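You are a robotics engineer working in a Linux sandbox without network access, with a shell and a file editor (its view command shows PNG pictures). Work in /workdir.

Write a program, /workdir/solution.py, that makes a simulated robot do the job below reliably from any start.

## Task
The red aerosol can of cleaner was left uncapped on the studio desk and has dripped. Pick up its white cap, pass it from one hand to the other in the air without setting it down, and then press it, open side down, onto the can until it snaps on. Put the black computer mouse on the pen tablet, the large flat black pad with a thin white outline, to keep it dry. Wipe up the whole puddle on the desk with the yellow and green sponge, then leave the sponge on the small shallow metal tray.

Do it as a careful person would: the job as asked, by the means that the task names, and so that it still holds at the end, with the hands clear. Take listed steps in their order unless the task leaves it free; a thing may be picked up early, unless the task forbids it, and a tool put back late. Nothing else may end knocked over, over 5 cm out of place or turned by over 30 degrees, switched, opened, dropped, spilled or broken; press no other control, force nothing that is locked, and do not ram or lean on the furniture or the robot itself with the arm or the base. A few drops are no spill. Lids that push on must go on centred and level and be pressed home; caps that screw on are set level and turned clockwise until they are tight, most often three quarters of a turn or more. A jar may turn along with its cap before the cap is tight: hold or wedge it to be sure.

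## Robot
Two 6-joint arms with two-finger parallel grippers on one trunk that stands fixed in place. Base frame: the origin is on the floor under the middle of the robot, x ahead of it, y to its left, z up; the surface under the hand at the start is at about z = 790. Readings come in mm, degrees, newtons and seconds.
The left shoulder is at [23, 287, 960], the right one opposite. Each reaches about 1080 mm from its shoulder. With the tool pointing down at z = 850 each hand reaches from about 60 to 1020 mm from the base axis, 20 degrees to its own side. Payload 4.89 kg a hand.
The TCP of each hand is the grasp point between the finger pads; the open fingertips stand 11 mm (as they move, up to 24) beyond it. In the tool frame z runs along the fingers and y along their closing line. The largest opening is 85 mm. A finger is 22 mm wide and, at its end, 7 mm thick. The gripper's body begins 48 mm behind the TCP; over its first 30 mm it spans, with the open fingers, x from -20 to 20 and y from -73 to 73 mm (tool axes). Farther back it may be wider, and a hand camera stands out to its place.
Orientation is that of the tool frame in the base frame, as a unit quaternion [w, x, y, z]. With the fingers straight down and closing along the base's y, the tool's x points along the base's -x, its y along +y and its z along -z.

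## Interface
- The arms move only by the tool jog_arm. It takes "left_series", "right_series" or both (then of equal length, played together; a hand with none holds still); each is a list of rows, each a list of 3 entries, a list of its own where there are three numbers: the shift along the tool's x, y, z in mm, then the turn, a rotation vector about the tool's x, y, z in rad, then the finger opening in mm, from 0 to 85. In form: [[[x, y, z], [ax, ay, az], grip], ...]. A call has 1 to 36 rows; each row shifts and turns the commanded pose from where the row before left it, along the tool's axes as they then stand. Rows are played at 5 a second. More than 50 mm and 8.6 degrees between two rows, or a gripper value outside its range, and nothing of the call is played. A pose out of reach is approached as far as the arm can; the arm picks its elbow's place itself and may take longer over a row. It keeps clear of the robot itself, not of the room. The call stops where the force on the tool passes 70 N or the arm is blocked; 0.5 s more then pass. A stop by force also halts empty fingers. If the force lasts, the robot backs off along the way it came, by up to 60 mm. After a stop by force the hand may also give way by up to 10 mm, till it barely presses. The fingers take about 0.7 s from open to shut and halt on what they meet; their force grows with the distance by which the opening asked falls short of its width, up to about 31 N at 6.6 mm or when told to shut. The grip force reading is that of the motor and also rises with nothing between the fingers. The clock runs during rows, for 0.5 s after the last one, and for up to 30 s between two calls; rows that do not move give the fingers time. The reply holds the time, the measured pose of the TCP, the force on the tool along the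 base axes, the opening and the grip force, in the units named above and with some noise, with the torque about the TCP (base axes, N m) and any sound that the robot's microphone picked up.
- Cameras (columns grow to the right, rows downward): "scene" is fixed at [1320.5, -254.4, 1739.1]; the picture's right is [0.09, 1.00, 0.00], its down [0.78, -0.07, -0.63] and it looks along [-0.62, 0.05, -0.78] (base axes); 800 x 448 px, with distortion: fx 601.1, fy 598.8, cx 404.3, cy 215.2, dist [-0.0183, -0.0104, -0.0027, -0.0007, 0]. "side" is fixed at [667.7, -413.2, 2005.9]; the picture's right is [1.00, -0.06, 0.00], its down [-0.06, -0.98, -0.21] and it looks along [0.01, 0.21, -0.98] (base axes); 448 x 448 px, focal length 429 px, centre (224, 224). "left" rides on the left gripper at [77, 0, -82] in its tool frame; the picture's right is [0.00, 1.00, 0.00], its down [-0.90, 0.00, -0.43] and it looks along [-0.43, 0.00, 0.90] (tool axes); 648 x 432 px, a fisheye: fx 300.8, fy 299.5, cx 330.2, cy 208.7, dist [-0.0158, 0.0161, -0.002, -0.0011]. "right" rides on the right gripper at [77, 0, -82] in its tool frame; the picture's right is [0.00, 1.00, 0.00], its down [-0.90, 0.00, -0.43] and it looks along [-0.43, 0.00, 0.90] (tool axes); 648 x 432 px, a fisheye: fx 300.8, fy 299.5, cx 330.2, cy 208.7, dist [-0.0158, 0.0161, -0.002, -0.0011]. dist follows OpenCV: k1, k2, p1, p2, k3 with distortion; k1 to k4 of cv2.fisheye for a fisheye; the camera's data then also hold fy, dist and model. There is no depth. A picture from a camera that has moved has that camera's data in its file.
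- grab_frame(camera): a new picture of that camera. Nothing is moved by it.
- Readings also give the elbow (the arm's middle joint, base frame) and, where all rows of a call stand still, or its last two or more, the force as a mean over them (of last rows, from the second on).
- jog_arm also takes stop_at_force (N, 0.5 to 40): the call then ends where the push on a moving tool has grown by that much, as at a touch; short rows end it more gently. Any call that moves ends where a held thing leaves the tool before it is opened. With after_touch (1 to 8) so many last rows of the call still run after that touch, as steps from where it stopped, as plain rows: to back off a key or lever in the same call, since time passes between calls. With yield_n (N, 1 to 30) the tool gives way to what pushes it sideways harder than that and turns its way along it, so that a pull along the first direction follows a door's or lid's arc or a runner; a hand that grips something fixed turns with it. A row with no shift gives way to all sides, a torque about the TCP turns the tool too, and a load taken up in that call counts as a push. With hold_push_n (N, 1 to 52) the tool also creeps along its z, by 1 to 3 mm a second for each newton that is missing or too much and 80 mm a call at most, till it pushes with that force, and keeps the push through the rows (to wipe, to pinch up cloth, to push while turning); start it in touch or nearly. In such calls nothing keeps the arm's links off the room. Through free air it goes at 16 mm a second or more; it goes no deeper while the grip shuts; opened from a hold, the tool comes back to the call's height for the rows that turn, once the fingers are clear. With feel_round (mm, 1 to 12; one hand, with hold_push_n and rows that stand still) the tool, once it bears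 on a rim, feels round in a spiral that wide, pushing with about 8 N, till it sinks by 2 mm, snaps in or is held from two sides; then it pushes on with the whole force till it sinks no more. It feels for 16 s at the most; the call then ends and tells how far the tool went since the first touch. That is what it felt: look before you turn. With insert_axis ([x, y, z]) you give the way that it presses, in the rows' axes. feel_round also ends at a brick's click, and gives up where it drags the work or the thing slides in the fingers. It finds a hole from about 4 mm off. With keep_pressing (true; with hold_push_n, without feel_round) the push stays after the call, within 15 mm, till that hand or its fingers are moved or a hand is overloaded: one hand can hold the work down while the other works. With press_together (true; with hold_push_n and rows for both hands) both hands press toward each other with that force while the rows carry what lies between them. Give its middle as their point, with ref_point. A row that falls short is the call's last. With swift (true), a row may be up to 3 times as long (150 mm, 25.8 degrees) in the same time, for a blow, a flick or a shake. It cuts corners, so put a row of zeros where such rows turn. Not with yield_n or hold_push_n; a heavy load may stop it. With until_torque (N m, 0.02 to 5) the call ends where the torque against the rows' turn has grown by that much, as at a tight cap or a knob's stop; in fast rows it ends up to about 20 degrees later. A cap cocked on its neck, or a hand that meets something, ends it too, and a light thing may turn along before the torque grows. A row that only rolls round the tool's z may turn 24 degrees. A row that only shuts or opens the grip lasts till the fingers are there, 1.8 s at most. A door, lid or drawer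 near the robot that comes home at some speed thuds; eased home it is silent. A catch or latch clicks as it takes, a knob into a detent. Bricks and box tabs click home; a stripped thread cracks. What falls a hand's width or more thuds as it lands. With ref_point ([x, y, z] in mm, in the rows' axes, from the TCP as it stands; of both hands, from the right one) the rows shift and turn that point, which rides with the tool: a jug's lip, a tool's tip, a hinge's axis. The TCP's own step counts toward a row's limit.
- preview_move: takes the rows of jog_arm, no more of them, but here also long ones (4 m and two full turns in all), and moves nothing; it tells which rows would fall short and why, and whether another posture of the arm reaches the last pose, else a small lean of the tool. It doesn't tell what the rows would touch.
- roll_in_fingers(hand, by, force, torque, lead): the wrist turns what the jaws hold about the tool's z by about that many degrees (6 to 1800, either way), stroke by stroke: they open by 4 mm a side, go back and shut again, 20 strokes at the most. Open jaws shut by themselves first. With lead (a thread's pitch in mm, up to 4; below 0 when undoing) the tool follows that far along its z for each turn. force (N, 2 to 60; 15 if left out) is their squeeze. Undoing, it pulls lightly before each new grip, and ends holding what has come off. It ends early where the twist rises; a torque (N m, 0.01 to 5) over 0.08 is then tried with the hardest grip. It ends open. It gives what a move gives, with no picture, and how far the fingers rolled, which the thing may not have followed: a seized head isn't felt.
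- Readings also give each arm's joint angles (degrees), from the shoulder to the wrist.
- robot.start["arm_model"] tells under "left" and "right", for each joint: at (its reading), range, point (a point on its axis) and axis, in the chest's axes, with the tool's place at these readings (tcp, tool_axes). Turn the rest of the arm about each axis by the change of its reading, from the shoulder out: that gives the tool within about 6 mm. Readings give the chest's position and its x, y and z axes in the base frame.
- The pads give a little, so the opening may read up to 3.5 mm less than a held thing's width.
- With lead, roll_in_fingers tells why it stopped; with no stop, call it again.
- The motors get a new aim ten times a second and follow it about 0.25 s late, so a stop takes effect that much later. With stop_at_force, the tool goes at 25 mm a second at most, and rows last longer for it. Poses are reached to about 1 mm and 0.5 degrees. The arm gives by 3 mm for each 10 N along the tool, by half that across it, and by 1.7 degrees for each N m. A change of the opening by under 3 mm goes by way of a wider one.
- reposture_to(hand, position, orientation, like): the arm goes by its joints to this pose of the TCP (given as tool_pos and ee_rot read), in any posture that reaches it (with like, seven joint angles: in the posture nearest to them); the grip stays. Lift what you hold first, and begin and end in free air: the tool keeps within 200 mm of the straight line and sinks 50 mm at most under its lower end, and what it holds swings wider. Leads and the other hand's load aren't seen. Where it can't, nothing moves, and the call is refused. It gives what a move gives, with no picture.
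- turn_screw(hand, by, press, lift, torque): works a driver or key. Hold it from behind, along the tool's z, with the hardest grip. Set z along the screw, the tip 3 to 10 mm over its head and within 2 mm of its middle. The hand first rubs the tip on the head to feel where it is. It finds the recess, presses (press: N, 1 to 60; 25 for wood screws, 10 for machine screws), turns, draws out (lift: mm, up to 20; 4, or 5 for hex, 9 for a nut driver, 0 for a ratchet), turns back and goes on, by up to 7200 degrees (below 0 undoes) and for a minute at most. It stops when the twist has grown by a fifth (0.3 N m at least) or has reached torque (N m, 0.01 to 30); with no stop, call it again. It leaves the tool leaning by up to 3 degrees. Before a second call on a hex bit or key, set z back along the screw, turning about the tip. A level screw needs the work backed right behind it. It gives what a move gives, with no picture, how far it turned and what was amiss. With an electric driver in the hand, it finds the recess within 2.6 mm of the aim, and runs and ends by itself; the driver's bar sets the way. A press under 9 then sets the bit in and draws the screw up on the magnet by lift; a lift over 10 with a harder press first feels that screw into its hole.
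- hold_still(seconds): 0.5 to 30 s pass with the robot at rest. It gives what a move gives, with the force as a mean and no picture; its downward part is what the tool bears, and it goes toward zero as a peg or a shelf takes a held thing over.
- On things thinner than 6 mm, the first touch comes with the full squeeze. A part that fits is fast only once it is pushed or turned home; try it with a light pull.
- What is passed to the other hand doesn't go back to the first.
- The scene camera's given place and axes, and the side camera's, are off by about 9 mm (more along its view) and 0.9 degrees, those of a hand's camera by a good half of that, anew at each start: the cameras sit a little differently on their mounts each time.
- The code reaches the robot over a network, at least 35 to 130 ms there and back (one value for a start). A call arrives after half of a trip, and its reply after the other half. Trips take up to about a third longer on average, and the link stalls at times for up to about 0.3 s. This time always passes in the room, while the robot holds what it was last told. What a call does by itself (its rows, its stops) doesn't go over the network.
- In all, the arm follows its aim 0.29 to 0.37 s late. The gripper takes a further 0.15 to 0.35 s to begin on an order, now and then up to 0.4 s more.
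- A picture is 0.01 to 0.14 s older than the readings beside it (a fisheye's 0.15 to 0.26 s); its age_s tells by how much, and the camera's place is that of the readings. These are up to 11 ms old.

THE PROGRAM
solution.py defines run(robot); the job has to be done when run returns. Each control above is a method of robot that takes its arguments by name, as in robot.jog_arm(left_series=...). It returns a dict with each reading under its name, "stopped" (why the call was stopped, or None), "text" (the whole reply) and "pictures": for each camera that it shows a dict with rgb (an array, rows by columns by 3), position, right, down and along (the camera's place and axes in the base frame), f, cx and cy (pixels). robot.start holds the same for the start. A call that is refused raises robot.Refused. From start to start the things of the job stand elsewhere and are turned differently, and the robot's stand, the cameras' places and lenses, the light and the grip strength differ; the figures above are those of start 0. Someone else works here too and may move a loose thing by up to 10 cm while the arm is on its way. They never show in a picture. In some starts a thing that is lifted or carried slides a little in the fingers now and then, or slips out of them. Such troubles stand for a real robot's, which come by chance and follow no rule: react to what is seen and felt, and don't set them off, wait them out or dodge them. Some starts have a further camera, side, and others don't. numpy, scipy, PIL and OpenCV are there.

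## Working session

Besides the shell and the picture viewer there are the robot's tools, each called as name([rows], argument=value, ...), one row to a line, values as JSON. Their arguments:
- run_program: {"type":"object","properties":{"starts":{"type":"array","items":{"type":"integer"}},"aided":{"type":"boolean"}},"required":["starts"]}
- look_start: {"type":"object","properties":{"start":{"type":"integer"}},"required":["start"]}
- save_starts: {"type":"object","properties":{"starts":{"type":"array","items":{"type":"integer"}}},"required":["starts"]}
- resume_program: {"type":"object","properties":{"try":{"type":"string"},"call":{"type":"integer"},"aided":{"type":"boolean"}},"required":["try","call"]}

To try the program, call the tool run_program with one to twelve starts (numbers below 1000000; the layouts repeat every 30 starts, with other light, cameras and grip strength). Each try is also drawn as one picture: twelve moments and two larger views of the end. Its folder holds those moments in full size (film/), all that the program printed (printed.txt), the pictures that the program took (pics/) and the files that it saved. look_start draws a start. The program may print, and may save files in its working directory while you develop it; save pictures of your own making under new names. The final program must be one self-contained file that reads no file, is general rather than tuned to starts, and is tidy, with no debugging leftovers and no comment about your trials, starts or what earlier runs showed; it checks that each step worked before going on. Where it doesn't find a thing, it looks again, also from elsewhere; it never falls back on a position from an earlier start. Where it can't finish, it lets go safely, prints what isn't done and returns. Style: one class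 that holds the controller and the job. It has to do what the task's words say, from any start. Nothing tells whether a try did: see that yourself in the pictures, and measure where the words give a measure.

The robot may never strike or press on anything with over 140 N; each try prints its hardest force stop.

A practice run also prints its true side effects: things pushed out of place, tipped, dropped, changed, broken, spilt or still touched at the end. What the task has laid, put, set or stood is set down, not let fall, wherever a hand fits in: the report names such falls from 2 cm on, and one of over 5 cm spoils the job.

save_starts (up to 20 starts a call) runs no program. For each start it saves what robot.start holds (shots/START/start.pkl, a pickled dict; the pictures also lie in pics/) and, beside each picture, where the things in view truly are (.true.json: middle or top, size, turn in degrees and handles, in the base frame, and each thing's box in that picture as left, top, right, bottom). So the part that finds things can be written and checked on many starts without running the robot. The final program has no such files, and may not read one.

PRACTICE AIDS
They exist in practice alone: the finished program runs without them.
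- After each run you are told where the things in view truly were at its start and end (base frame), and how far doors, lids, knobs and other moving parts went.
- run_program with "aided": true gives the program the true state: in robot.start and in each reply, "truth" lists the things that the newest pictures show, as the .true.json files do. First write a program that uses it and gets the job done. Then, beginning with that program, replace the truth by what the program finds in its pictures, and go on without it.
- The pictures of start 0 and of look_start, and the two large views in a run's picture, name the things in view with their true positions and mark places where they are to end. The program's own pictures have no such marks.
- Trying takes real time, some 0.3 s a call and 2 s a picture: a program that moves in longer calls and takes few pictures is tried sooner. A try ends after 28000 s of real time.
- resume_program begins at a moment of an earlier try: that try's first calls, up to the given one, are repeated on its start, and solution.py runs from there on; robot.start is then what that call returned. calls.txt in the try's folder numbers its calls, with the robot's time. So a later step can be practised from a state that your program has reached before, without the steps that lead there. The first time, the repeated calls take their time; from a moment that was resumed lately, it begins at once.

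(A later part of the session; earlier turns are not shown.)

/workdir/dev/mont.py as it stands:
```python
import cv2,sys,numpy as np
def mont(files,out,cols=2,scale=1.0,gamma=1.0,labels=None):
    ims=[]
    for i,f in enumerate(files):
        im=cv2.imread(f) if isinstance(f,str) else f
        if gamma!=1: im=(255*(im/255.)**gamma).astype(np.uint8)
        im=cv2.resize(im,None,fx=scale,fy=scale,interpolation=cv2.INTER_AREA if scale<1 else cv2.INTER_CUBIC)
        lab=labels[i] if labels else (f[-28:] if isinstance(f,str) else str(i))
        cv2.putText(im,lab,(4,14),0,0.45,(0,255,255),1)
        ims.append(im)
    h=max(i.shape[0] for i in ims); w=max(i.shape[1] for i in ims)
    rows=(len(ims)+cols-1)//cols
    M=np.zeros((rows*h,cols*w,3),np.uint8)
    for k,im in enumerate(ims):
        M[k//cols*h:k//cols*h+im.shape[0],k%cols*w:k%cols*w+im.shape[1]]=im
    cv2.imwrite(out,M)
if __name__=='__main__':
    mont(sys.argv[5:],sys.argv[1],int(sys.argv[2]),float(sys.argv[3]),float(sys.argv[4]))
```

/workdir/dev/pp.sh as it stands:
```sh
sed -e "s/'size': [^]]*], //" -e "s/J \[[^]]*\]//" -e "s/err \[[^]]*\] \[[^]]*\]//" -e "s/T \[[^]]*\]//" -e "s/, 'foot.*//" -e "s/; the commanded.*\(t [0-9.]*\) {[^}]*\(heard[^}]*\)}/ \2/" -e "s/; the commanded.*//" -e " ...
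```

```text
truly, at the end (base frame, mm): lid middle [628.0, -107.0, 980.0], turned -92.0 degrees; oven cleaner can middle [628.0, -107.0, 887.0], turned 5.0 degrees; computer mouse middle [700.0, -389.0, 819.0], turned 120.0 degrees; pen tablet middle [690.0, -390.0, 794.0], turned -87.0 degrees; bench sponge middle [468.0, -414.0, 820.0]; parts tray middle [469.0, -415.0, 797.0], turned -11.0 degrees; wrist rest middle [565.0, 580.0, 798.0], turned -89.0 degrees; stage piano f sharp three key middle [427.0, 434.0, 736.0], turned to -0.0 degrees (shut 0.0, open 3.0); stage piano g sharp three key middle [427.0, 408.0, 736.0], turned to -0.0 degrees (shut 0.0, open 3.0); stage piano d sharp three key middle [427.0, 477.0, 736.0], turned to -0.0 degrees (shut 0.0, open 3.0); stage piano a sharp three key middle [427.0, 381.0, 736.0], turned to -0.0 degrees (shut 0.0, open 3.0); stage piano c sharp three key middle [427.0, 504.0, 736.0], turned to -0.0 degrees (shut 0.0, open 3.0); stage piano c sharp four key middle [427.0, 339.0, 736.0], turned to -0.0 degrees (shut 0.0, open 3.0); stage piano g three key middle [389.0, 420.0, 728.0], turned to -0.0 degrees (shut 0.0, open 3.0); stage piano f three key middle [390.0, 446.0, 728.0], turned to -0.0 degrees (shut 0.0, open 3.0); stage piano e three key middle [391.0, 465.0, 728.0], turned to -0.0 degrees (shut 0.0, open 3.0)
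truly, parts that move: stage piano a sharp seven key turns from 0 (shut) to 3 (open) degrees: -0 at the start, -0 to -0 on the way, -0 at the end; stage piano g sharp seven key turns from 0 (shut) to 3 (open) degrees: -0 at the start, -0 to -0 on the way, -0 at the end; stage piano f sharp seven key turns from 0 (shut) to 3 (open) degrees: -0 at the start, -0 to -0 on the way, -0 at the end; stage piano d sharp seven key turns from 0 (shut) to 3 (open) degrees: -0 at the start, -0 to -0 on the way, -0 at the end; stage piano c sharp seven key turns from 0 (shut) to 3 (open) degrees: -0 at the start, -0 to -0 on the way, -0 at the end; stage piano c eight key turns from 0 (shut) to 3 (open) degrees: -0 at the start, -0 to -0 on the way, -0 at the end; stage piano a seven key turns from 0 (shut) to 3 (open) degrees: -0 at the start, -0 to -0 on the way, -0 at the end; stage piano b seven key turns from 0 (shut) to 3 (open) degrees: -0 at the start, -0 to -0 on the way, -0 at the end
  20.4 s: the can is at [ 632. -107.]
  20.4 s: the tablet is at [ 700. -388.]
  20.4 s: the tray is at [ 470. -414.]
  20.4 s: the cap is at [530. -79.]
  20.4 s: the mouse is at [566. 269.]
  20.4 s: the sponge is at [684.  90.]
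  76.6 s: the cap is passed from the left hand to the right
  96.5 s: the cap has snapped on
 100.7 s: done: press the cap onto the can
 171.5 s: the mouse is set down at [ 701. -388.]
 179.9 s: done: put the mouse on the tablet
 269.5 s: done: wipe up the puddle
 295.3 s: the sponge is set down at [ 468. -414.]
 311.6 s: done: put the sponge on the tray
The job is done.

start 159: the program ran to its end; ended at 430 s after 149 calls; force stops 0; side effects: none; picture: runs/040_start159/film.png
truly, at the start (base frame, mm): lid middle [580.0, -80.0, 816.0], turned -90.0 degrees; oven cleaner can middle [705.0, -54.0, 887.0], turned -31.0 degrees; computer mouse middle [582.0, 209.0, 811.0], turned 74.0 degrees; pen tablet middle [625.0, -555.0, 794.0], turned 107.0 degrees; bench sponge middle [726.0, 211.0, 806.0]; parts tray middle [549.0, -184.0, 797.0], turned -53.0 degrees; stage piano c sharp five key middle [477.0, 174.0, 736.0], turned to -0.0 degrees (shut 0.0, open 3.0); stage piano d sharp five key middle [477.0, 146.0, 736.0], turned to -0.0 degrees (shut 0.0, open 3.0); stage piano a sharp four key middle [477.0, 216.0, 736.0], turned to -0.0 degrees (shut 0.0, open 3.0); stage piano f sharp five key middle [477.0, 104.0, 736.0], turned to -0.0 degrees (shut 0.0, open 3.0); stage piano g sharp four key middle [477.0, 243.0, 736.0], turned to -0.0 degrees (shut 0.0, open 3.0); stage piano g sharp five key middle [477.0, 78.0, 736.0], turned to -0.0 degrees (shut 0.0, open 3.0); stage piano f sharp four key middle [477.0, 269.0, 736.0], turned to -0.0 degrees (shut 0.0, open 3.0); stage piano d five key middle [442.0, 160.0, 728.0], turned to -0.0 degrees (shut 0.0, open 3.0); stage piano c five key middle [441.0, 186.0, 728.0], turned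 to -0.0 degrees (shut 0.0, open 3.0); stage piano e five key middle [441.0, 134.0, 728.0], turned to -0.0 degrees (shut 0.0, open 3.0)
truly, at the end (base frame, mm): lid middle [703.0, -53.0, 980.0], turned -72.0 degrees; oven cleaner can middle [703.0, -53.0, 887.0], turned -31.0 degrees; computer mouse middle [617.0, -556.0, 819.0], turned 59.0 degrees; pen tablet middle [625.0, -555.0, 794.0], turned 107.0 degrees; bench sponge middle [548.0, -181.0, 820.0]; parts tray middle [549.0, -184.0, 797.0], turned -53.0 degrees; stage piano f sharp three key middle [477.0, 434.0, 736.0], turned to -0.0 degrees (shut 0.0, open 3.0); stage piano g sharp three key middle [477.0, 408.0, 736.0], turned to -0.0 degrees (shut 0.0, open 3.0); wrist rest middle [615.0, 580.0, 798.0], turned -89.0 degrees; stage piano d sharp three key middle [477.0, 477.0, 736.0], turned to -0.0 degrees (shut 0.0, open 3.0); stage piano a sharp three key middle [477.0, 381.0, 736.0], turned to -0.0 degrees (shut 0.0, open 3.0); stage piano g three key middle [439.0, 420.0, 728.0], turned to -0.0 degrees (shut 0.0, open 3.0); stage piano f three key middle [440.0, 446.0, 728.0], turned to -0.0 degrees (shut 0.0, open 3.0); stage piano c sharp three key middle [477.0, 504.0, 736.0], turned to -0.0 degrees (shut 0.0, open 3.0); stage piano a three key middle [439.0, 395.0, 728.0], turned to -0.0 degrees (shut 0.0, open 3.0); stage piano e three key middle [441.0, 465.0, 728.0], turned to -0.0 degrees (shut 0.0, open 3.0)
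truly, parts that move: stage piano c sharp five key turns from 0 (shut) to 3 (open) degrees: -0 at the start, -0 to -0 on the way, -0 at the end; stage piano d sharp five key turns from 0 (shut) to 3 (open) degrees: -0 at the start, -0 to -0 on the way, -0 at the end; stage piano a sharp four key turns from 0 (shut) to 3 (open) degrees: -0 at the start, -0 to -0 on the way, -0 at the end; stage piano f sharp five key turns from 0 (shut) to 3 (open) degrees: -0 at the start, -0 to -0 on the way, -0 at the end; stage piano g sharp four key turns from 0 (shut) to 3 (open) degrees: -0 at the start, -0 to -0 on the way, -0 at the end; stage piano g sharp five key turns from 0 (shut) to 3 (open) degrees: -0 at the start, -0 to -0 on the way, -0 at the end; stage piano f sharp four key turns from 0 (shut) to 3 (open) degrees: -0 at the start, -0 to -0 on the way, -0 at the end; stage piano d five key turns from 0 (shut) to 3 (open) degrees: -0 at the start, -0 to -0 on the way, -0 at the end
  20.9 s: the can is at [705. -54.]
  20.9 s: the tablet is at [ 614. -556.]
  20.9 s: the tray is at [ 549. -185.]
  20.9 s: the cap is at [580. -80.]
  20.9 s: the mouse is at [582. 209.]
  20.9 s: the sponge is at [727. 211.]
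  80.9 s: the cap is passed from the left hand to the right
 104.9 s: the cap has snapped on
 109.1 s: done: press the cap onto the can
 152.0 s: the mouse has shifted in the fingers or touched something
 155.1 s: the mouse is set down at [590. -49.]
 176.2 s: the mouse has shifted in the fingers or touched something
 178.9 s: the mouse is set down at [577. -52.]
 227.0 s: the mouse is set down at [ 616. -556.]
 236.1 s: done: put the mouse on the tablet
 383.0 s: done: wipe up the puddle
 407.2 s: the sponge is set down at [ 550. -183.]
 423.3 s: done: put the sponge on the tray
The job is done.

start 160: the program ran to its end; ended at 342 s after 125 calls; force stops 0; side effects: none; picture: runs/040_start160/film.png
truly, at the start (base frame, mm): lid middle [530.0, -80.0, 816.0], turned -90.0 degrees; oven cleaner can middle [617.0, -72.0, 887.0], turned 6.0 degrees; computer mouse middle [472.0, 273.0, 811.0], turned 87.0 degrees; pen tablet middle [690.0, -390.0, 794.0], turned -87.0 degrees; bench sponge middle [662.0, 21.0, 806.0]; parts tray middle [504.0, -225.0, 797.0], turned -5.0 degrees; workstation f five key middle [828.0, 156.0, 854.0], turned to -0.0 degrees (shut 0.0, open 3.0); workstation e five key middle [829.0, 175.0, 854.0], turned to -0.0 degrees (shut 0.0, open 3.0); workstation d five key middle [829.0, 200.0, 854.0], turned to -0.0 degrees (shut 0.0, open 3.0); workstation g five key middle [827.0, 130.0, 854.0], turned to -0.0 degrees (shut 0.0, open 3.0); workstation c five key middle [829.0, 226.0, 854.0], turned to -0.0 degrees (shut 0.0, open 3.0); workstation b four key middle [828.0, 245.0, 854.0], turned to -0.0 degrees (shut 0.0, open 3.0); workstation a five key middle [827.0, 106.0, 854.0], turned to -0.0 degrees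 (shut 0.0, open 3.0); workstation a four key middle [827.0, 270.0, 854.0], turned to -0.0 degrees (shut 0.0, open 3.0); workstation b five key middle [828.0, 80.0, 854.0], turned to -0.0 degrees (shut 0.0, open 3.0); stage piano c sharp five key middle [427.0, 174.0, 736.0], turned to -0.0 degrees (shut 0.0, open 3.0)
truly, at the end (base frame, mm): lid middle [617.0, -73.0, 980.0], turned -128.0 degrees; oven cleaner can middle [617.0, -73.0, 887.0], turned 6.0 degrees; computer mouse middle [698.0, -391.0, 819.0], turned 91.0 degrees; pen tablet middle [690.0, -390.0, 794.0], turned -87.0 degrees; bench sponge middle [504.0, -225.0, 820.0]; parts tray middle [504.0, -225.0, 797.0], turned -5.0 degrees; wrist rest middle [565.0, 580.0, 798.0], turned -89.0 degrees; stage piano f sharp three key middle [427.0, 434.0, 736.0], turned to -0.0 degrees (shut 0.0, open 3.0); stage piano g sharp three key middle [427.0, 408.0, 736.0], turned to -0.0 degrees (shut 0.0, open 3.0); stage piano d sharp three key middle [427.0, 477.0, 736.0], turned to -0.0 degrees (shut 0.0, open 3.0); stage piano a sharp three key middle [427.0, 381.0, 736.0], turned to -0.0 degrees (shut 0.0, open 3.0); stage piano c sharp three key middle [427.0, 504.0, 736.0], turned to -0.0 degrees (shut 0.0, open 3.0); stage piano c sharp four key middle [427.0, 339.0, 736.0], turned to -0.0 degrees (shut 0.0, open 3.0); stage piano g three key middle [389.0, 420.0, 728.0], turned to -0.0 degrees (shut 0.0, open 3.0); stage piano f three key middle [390.0, 446.0, 728.0], turned to -0.0 degrees (shut 0.0, open 3.0); stage piano e three key middle [391.0, 465.0, 728.0], turned to -0.0 degrees (shut 0.0, open 3.0)
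truly, parts that move: workstation f five key turns from 0 (shut) to 3 (open) degrees: -0 at the start, -0 to -0 on the way, -0 at the end; workstation e five key turns from 0 (shut) to 3 (open) degrees: -0 at the start, -0 to -0 on the way, -0 at the end; workstation d five key turns from 0 (shut) to 3 (open) degrees: -0 at the start, -0 to -0 on the way, -0 at the end; workstation g five key turns from 0 (shut) to 3 (open) degrees: -0 at the start, -0 to -0 on the way, -0 at the end; workstation c five key turns from 0 (shut) to 3 (open) degrees: -0 at the start, -0 to -0 on the way, -0 at the end; workstation b four key turns from 0 (shut) to 3 (open) degrees: -0 at the start, -0 to -0 on the way, -0 at the end; workstation a five key turns from 0 (shut) to 3 (open) degrees: -0 at the start, -0 to -0 on the way, -0 at the end; workstation a four key turns from 0 (shut) to 3 (open) degrees: -0 at the start, -0 to -0 on the way, -0 at the end
  20.7 s: the can is at [617. -72.]
  20.7 s: the tablet is at [ 700. -390.]
  20.7 s: the tray is at [ 504. -225.]
  20.7 s: the cap is at [530. -80.]
  20.7 s: the mouse is at [473. 272.]
  20.7 s: the sponge is at [663.  21.]
  80.5 s: the cap is passed from the left hand to the right
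  97.3 s: the cap has snapped on
 101.5 s: done: press the cap onto the can
 173.8 s: the mouse is set down at [ 701. -391.]
 183.2 s: done: put the mouse on the tablet
 295.9 s: done: wipe up the puddle
 320.0 s: the sponge is set down at [ 506. -225.]
 335.9 s: done: put the sponge on the tray
The job is done.
```

```bash
cd /workdir; python3 dev/t_dry.py $(cd runs; ls -d 040_*); cp dev/m1.png dev/m2.png; python3 dev/t_after.py $(cd runs; ls -d 040_*); cp dev/m1.png dev/m3.png; python3 dev/t_seq2.py 040_start159 130 430
```

```text
(no output)
```

View /workdir/dev/m2.png

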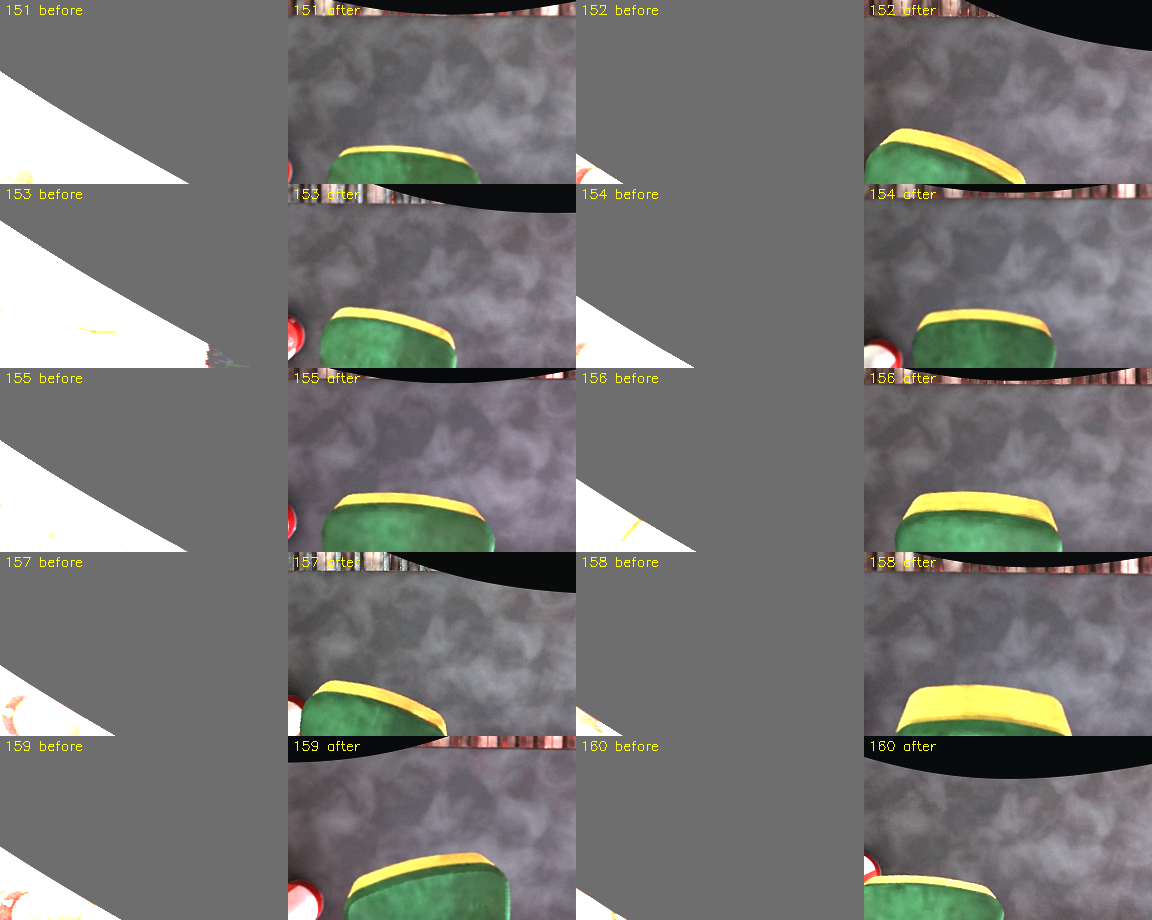

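View /workdir/dev/m3.png

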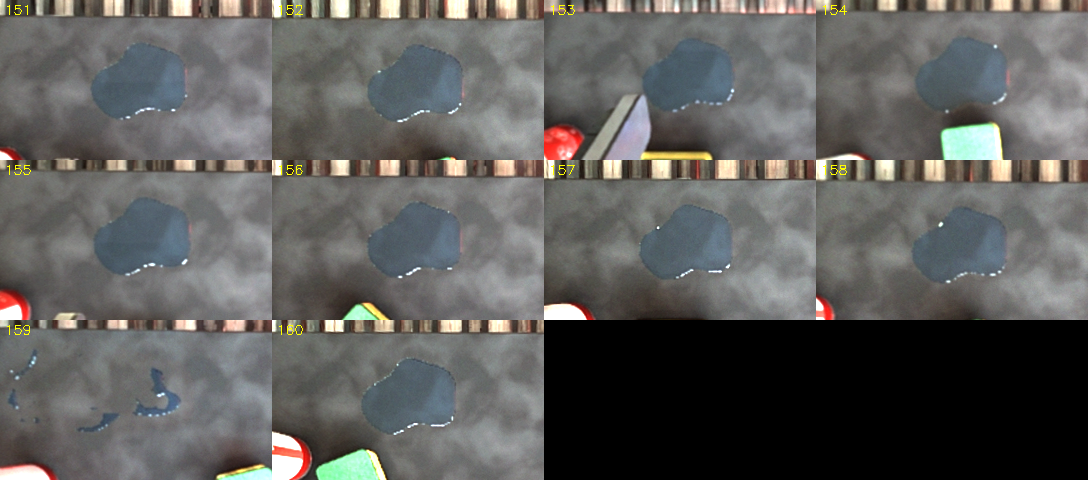

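View /workdir/dev/m1.png

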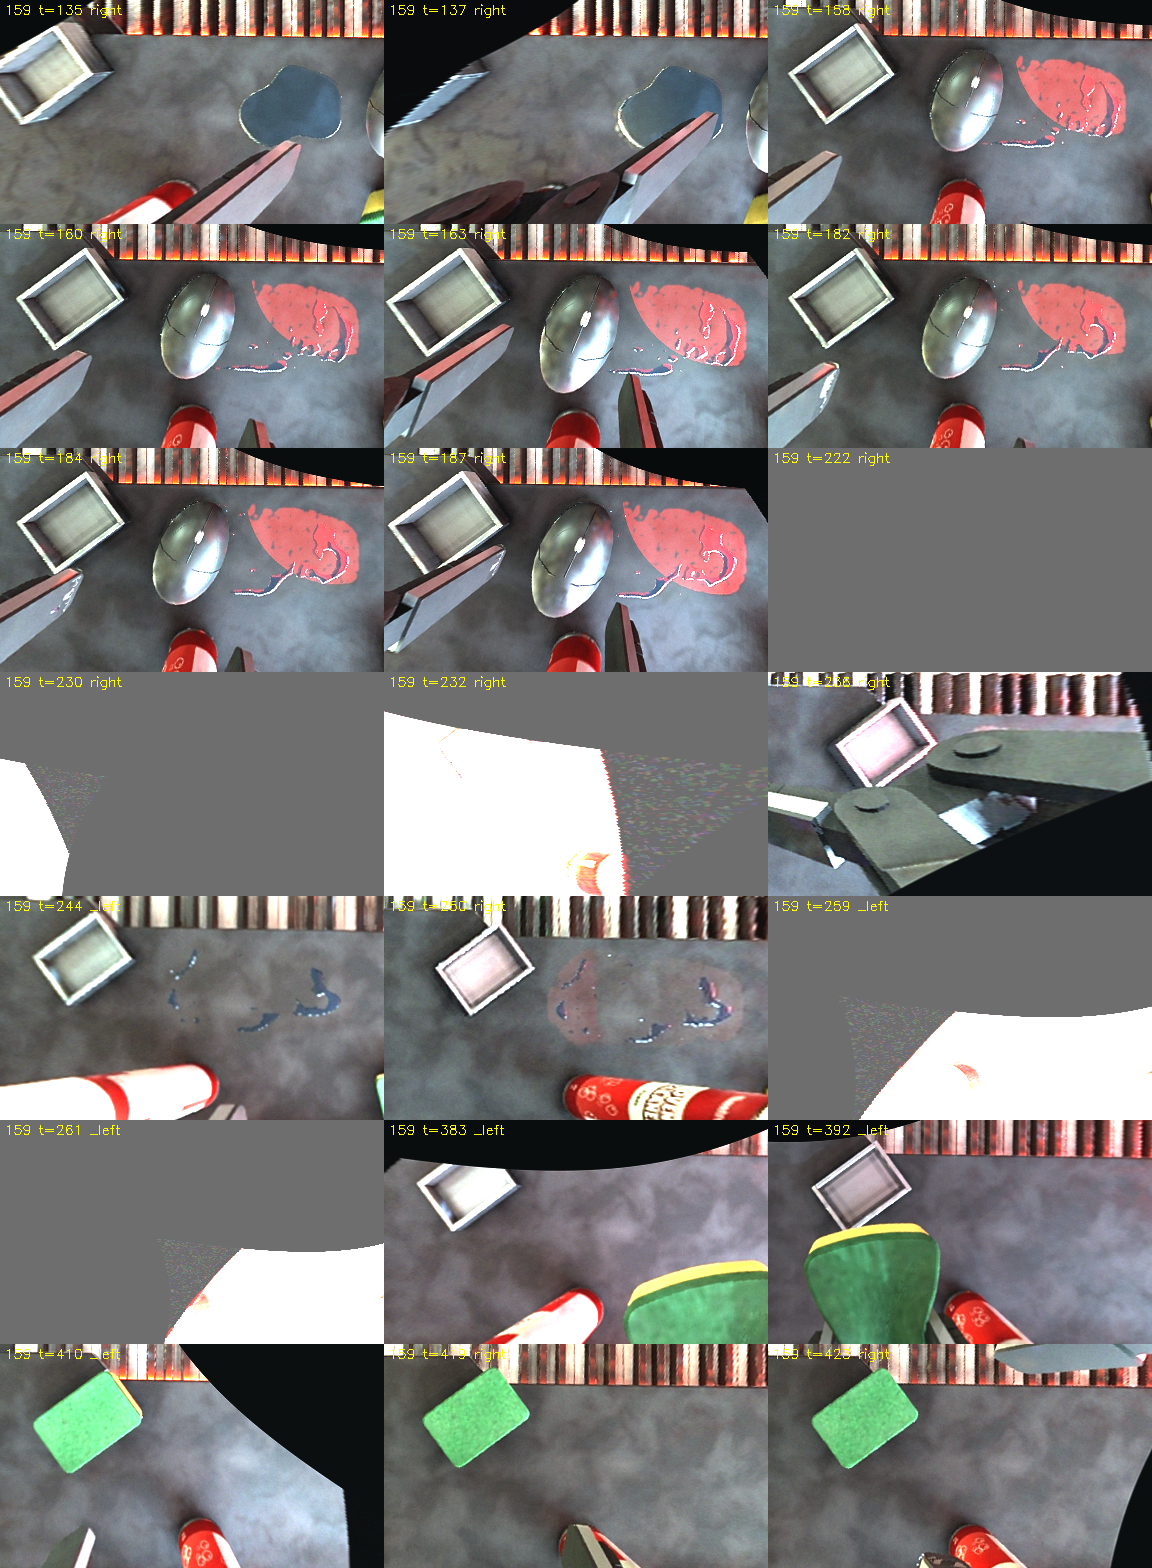

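```bash
cd /workdir; for r in 029 030 031 035 040; do for d in runs/${r}_*; do grep -H -E "slipped|shifted|did not|not yet|nowhere|missed|met some|Not done|clings|not seen|not felt|no room|is not" $d/printed.txt | sed 's#runs/##; s#/printed.txt##'; done; done; grep -n "#" solution.py | head -70
```

```text
029_start116: 407.7 s: the desk is not yet seen to be dry at [590.  79.]
029_start116: 488.8 s: the desk is not yet seen to be dry at [590.  79.]
029_start116: 560.2 s: the desk is not yet seen to be dry at [590.  79.]
029_start116: 638.8 s: the desk is not yet seen to be dry at [590.  79.]
029_start116: 710.6 s: the desk is not yet seen to be dry at [590.  79.]
029_start116: 781.0 s: the desk is not yet seen to be dry at [590.  79.]
029_start116: 859.2 s: the desk is not yet seen to be dry at [590.  79.]
029_start116: 930.8 s: the desk is not yet seen to be dry at [590.  79.]
029_start116:1008.8 s: the desk is not yet seen to be dry at [590.  79.]
029_start116:1080.8 s: the desk is not yet seen to be dry at [590.  79.]
029_start116:1148.7 s: the desk is not yet seen to be dry at [590.  79.]
029_start116:1225.2 s: the desk is not yet seen to be dry at [590.  79.]
029_start116:1295.5 s: the desk is not yet seen to be dry at [590.  79.]
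029_start116:1374.0 s: the desk is not yet seen to be dry at [590.  79.]
029_start116:1444.9 s: the desk is not yet seen to be dry at [590.  79.]
029_start116:1513.4 s: the desk is not yet seen to be dry at [590.  79.]
029_start116:1588.3 s: the desk is not yet seen to be dry at [590.  79.]
029_start116:1659.2 s: the desk is not yet seen to be dry at [590.  79.]
029_start116:1737.4 s: the desk is not yet seen to be dry at [590.  79.]
029_start116:1809.2 s: the desk is not yet seen to be dry at [590.  79.]
029_start116:1875.3 s: the desk is not yet seen to be dry at [590.  79.]
029_start116:1954.4 s: the desk is not yet seen to be dry at [590.  79.]
029_start116:2025.1 s: the desk is not yet seen to be dry at [590.  79.]
029_start116:2100.4 s: the desk is not yet seen to be dry at [590.  79.]
029_start116:2173.7 s: the desk is not yet seen to be dry at [590.  79.]
029_start116:2243.3 s: the desk is not yet seen to be dry at [590.  79.]
029_start116:2315.9 s: the desk is not yet seen to be dry at [590.  79.]
029_start116:2384.2 s: the desk is not yet seen to be dry at [590.  79.]
029_start116:2459.6 s: the desk is not yet seen to be dry at [590.  79.]
029_start116:2530.2 s: the desk is not yet seen to be dry at [590.  79.]
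029_start116:2600.0 s: the desk is not yet seen to be dry at [590.  79.]
029_start116:2676.2 s: the desk is not yet seen to be dry at [590.  79.]
029_start116:2746.0 s: the desk is not yet seen to be dry at [590.  79.]
029_start116:2824.0 s: the desk is not yet seen to be dry at [590.  79.]
029_start116:2894.9 s: the desk is not yet seen to be dry at [590.  79.]
029_start116:2958.5 s: the desk is not yet seen to be dry at [590.  79.]
029_start116:3034.8 s: the desk is not yet seen to be dry at [590.  79.]
029_start116:3105.4 s: the desk is not yet seen to be dry at [590.  79.]
029_start116:3179.8 s: the desk is not yet seen to be dry at [590.  79.]
029_start116:3249.4 s: the desk is not yet seen to be dry at [590.  79.]
029_start116:3315.1 s: the desk is not yet seen to be dry at [590.  79.]
029_start116:3389.5 s: the desk is not yet seen to be dry at [590.  79.]
029_start116:3456.1 s: the desk is not yet seen to be dry at [590.  79.]
029_start116:3532.1 s: the desk is not yet seen to be dry at [590.  79.]
029_start116:3600.2 s: the desk is not yet seen to be dry at [590.  79.]
029_start116:3666.8 s: the desk is not yet seen to be dry at [590.  79.]
029_start116:3737.9 s: the desk is not yet seen to be dry at [590.  79.]
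029_start116:3806.9 s: the desk is not yet seen to be dry at [590.  79.]
029_start116:3878.2 s: the desk is not yet seen to be dry at [590.  79.]
029_start116:3945.3 s: the desk is not yet seen to be dry at [590.  79.]
029_start116:4011.0 s: the desk is not yet seen to be dry at [590.  79.]
029_start116:4085.9 s: the desk is not yet seen to be dry at [590.  79.]
029_start116:4155.9 s: the desk is not yet seen to be dry at [590.  79.]
029_start116:4231.4 s: the desk is not yet seen to be dry at [590.  79.]
029_start116:4299.8 s: the desk is not yet seen to be dry at [590.  79.]
029_start116:4368.2 s: the desk is not yet seen to be dry at [590.  79.]
029_start116:4441.6 s: the desk is not yet seen to be dry at [590.  79.]
029_start116:4510.6 s: the desk is not yet seen to be dry at [590.  79.]
029_start116:4585.6 s: the desk is not yet seen to be dry at [590.  79.]
029_start116:4653.7 s: the desk is not yet seen to be dry at [590.  79.]
029_start116:Not done: wipe up the puddle
030_start124: 162.0 s: the mouse slipped out of the right hand
030_start124: 198.3 s: the mouse has shifted in the fingers or touched something
030_start146: 164.3 s: the mouse has shifted in the fingers or touched something
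030_start146: 367.6 s: the desk is not yet seen to be dry at [625.  43.]
031_start138: 156.8 s: the mouse has shifted in the fingers or touched something
031_start139: 156.1 s: the mouse has shifted in the fingers or touched something
031_start140: 145.6 s: the mouse slipped out of the right hand
031_start140: 174.3 s: the mouse has shifted in the fingers or touched something
035_start143: 152.8 s: the mouse has shifted in the fingers or touched something
035_start145: 152.4 s: the mouse has shifted in the fingers or touched something
035_start163: 288.4 s: the desk is not yet seen to be dry at [632.  61.]
035_start163: 319.5 s: the desk is not yet seen to be dry at [630.  96.]
040_start159: 152.0 s: the mouse has shifted in the fingers or touched something
040_start159: 176.2 s: the mouse has shifted in the fingers or touched something
63:    # Geometry
161:    # Cameras
287:    # Finding things
580:    # Planning
919:    # Moving
1043:    # Looking for things
1135:    # Picking up and setting down
1291:    # The cap
1519:    # The puddle
1557:    # The job
```

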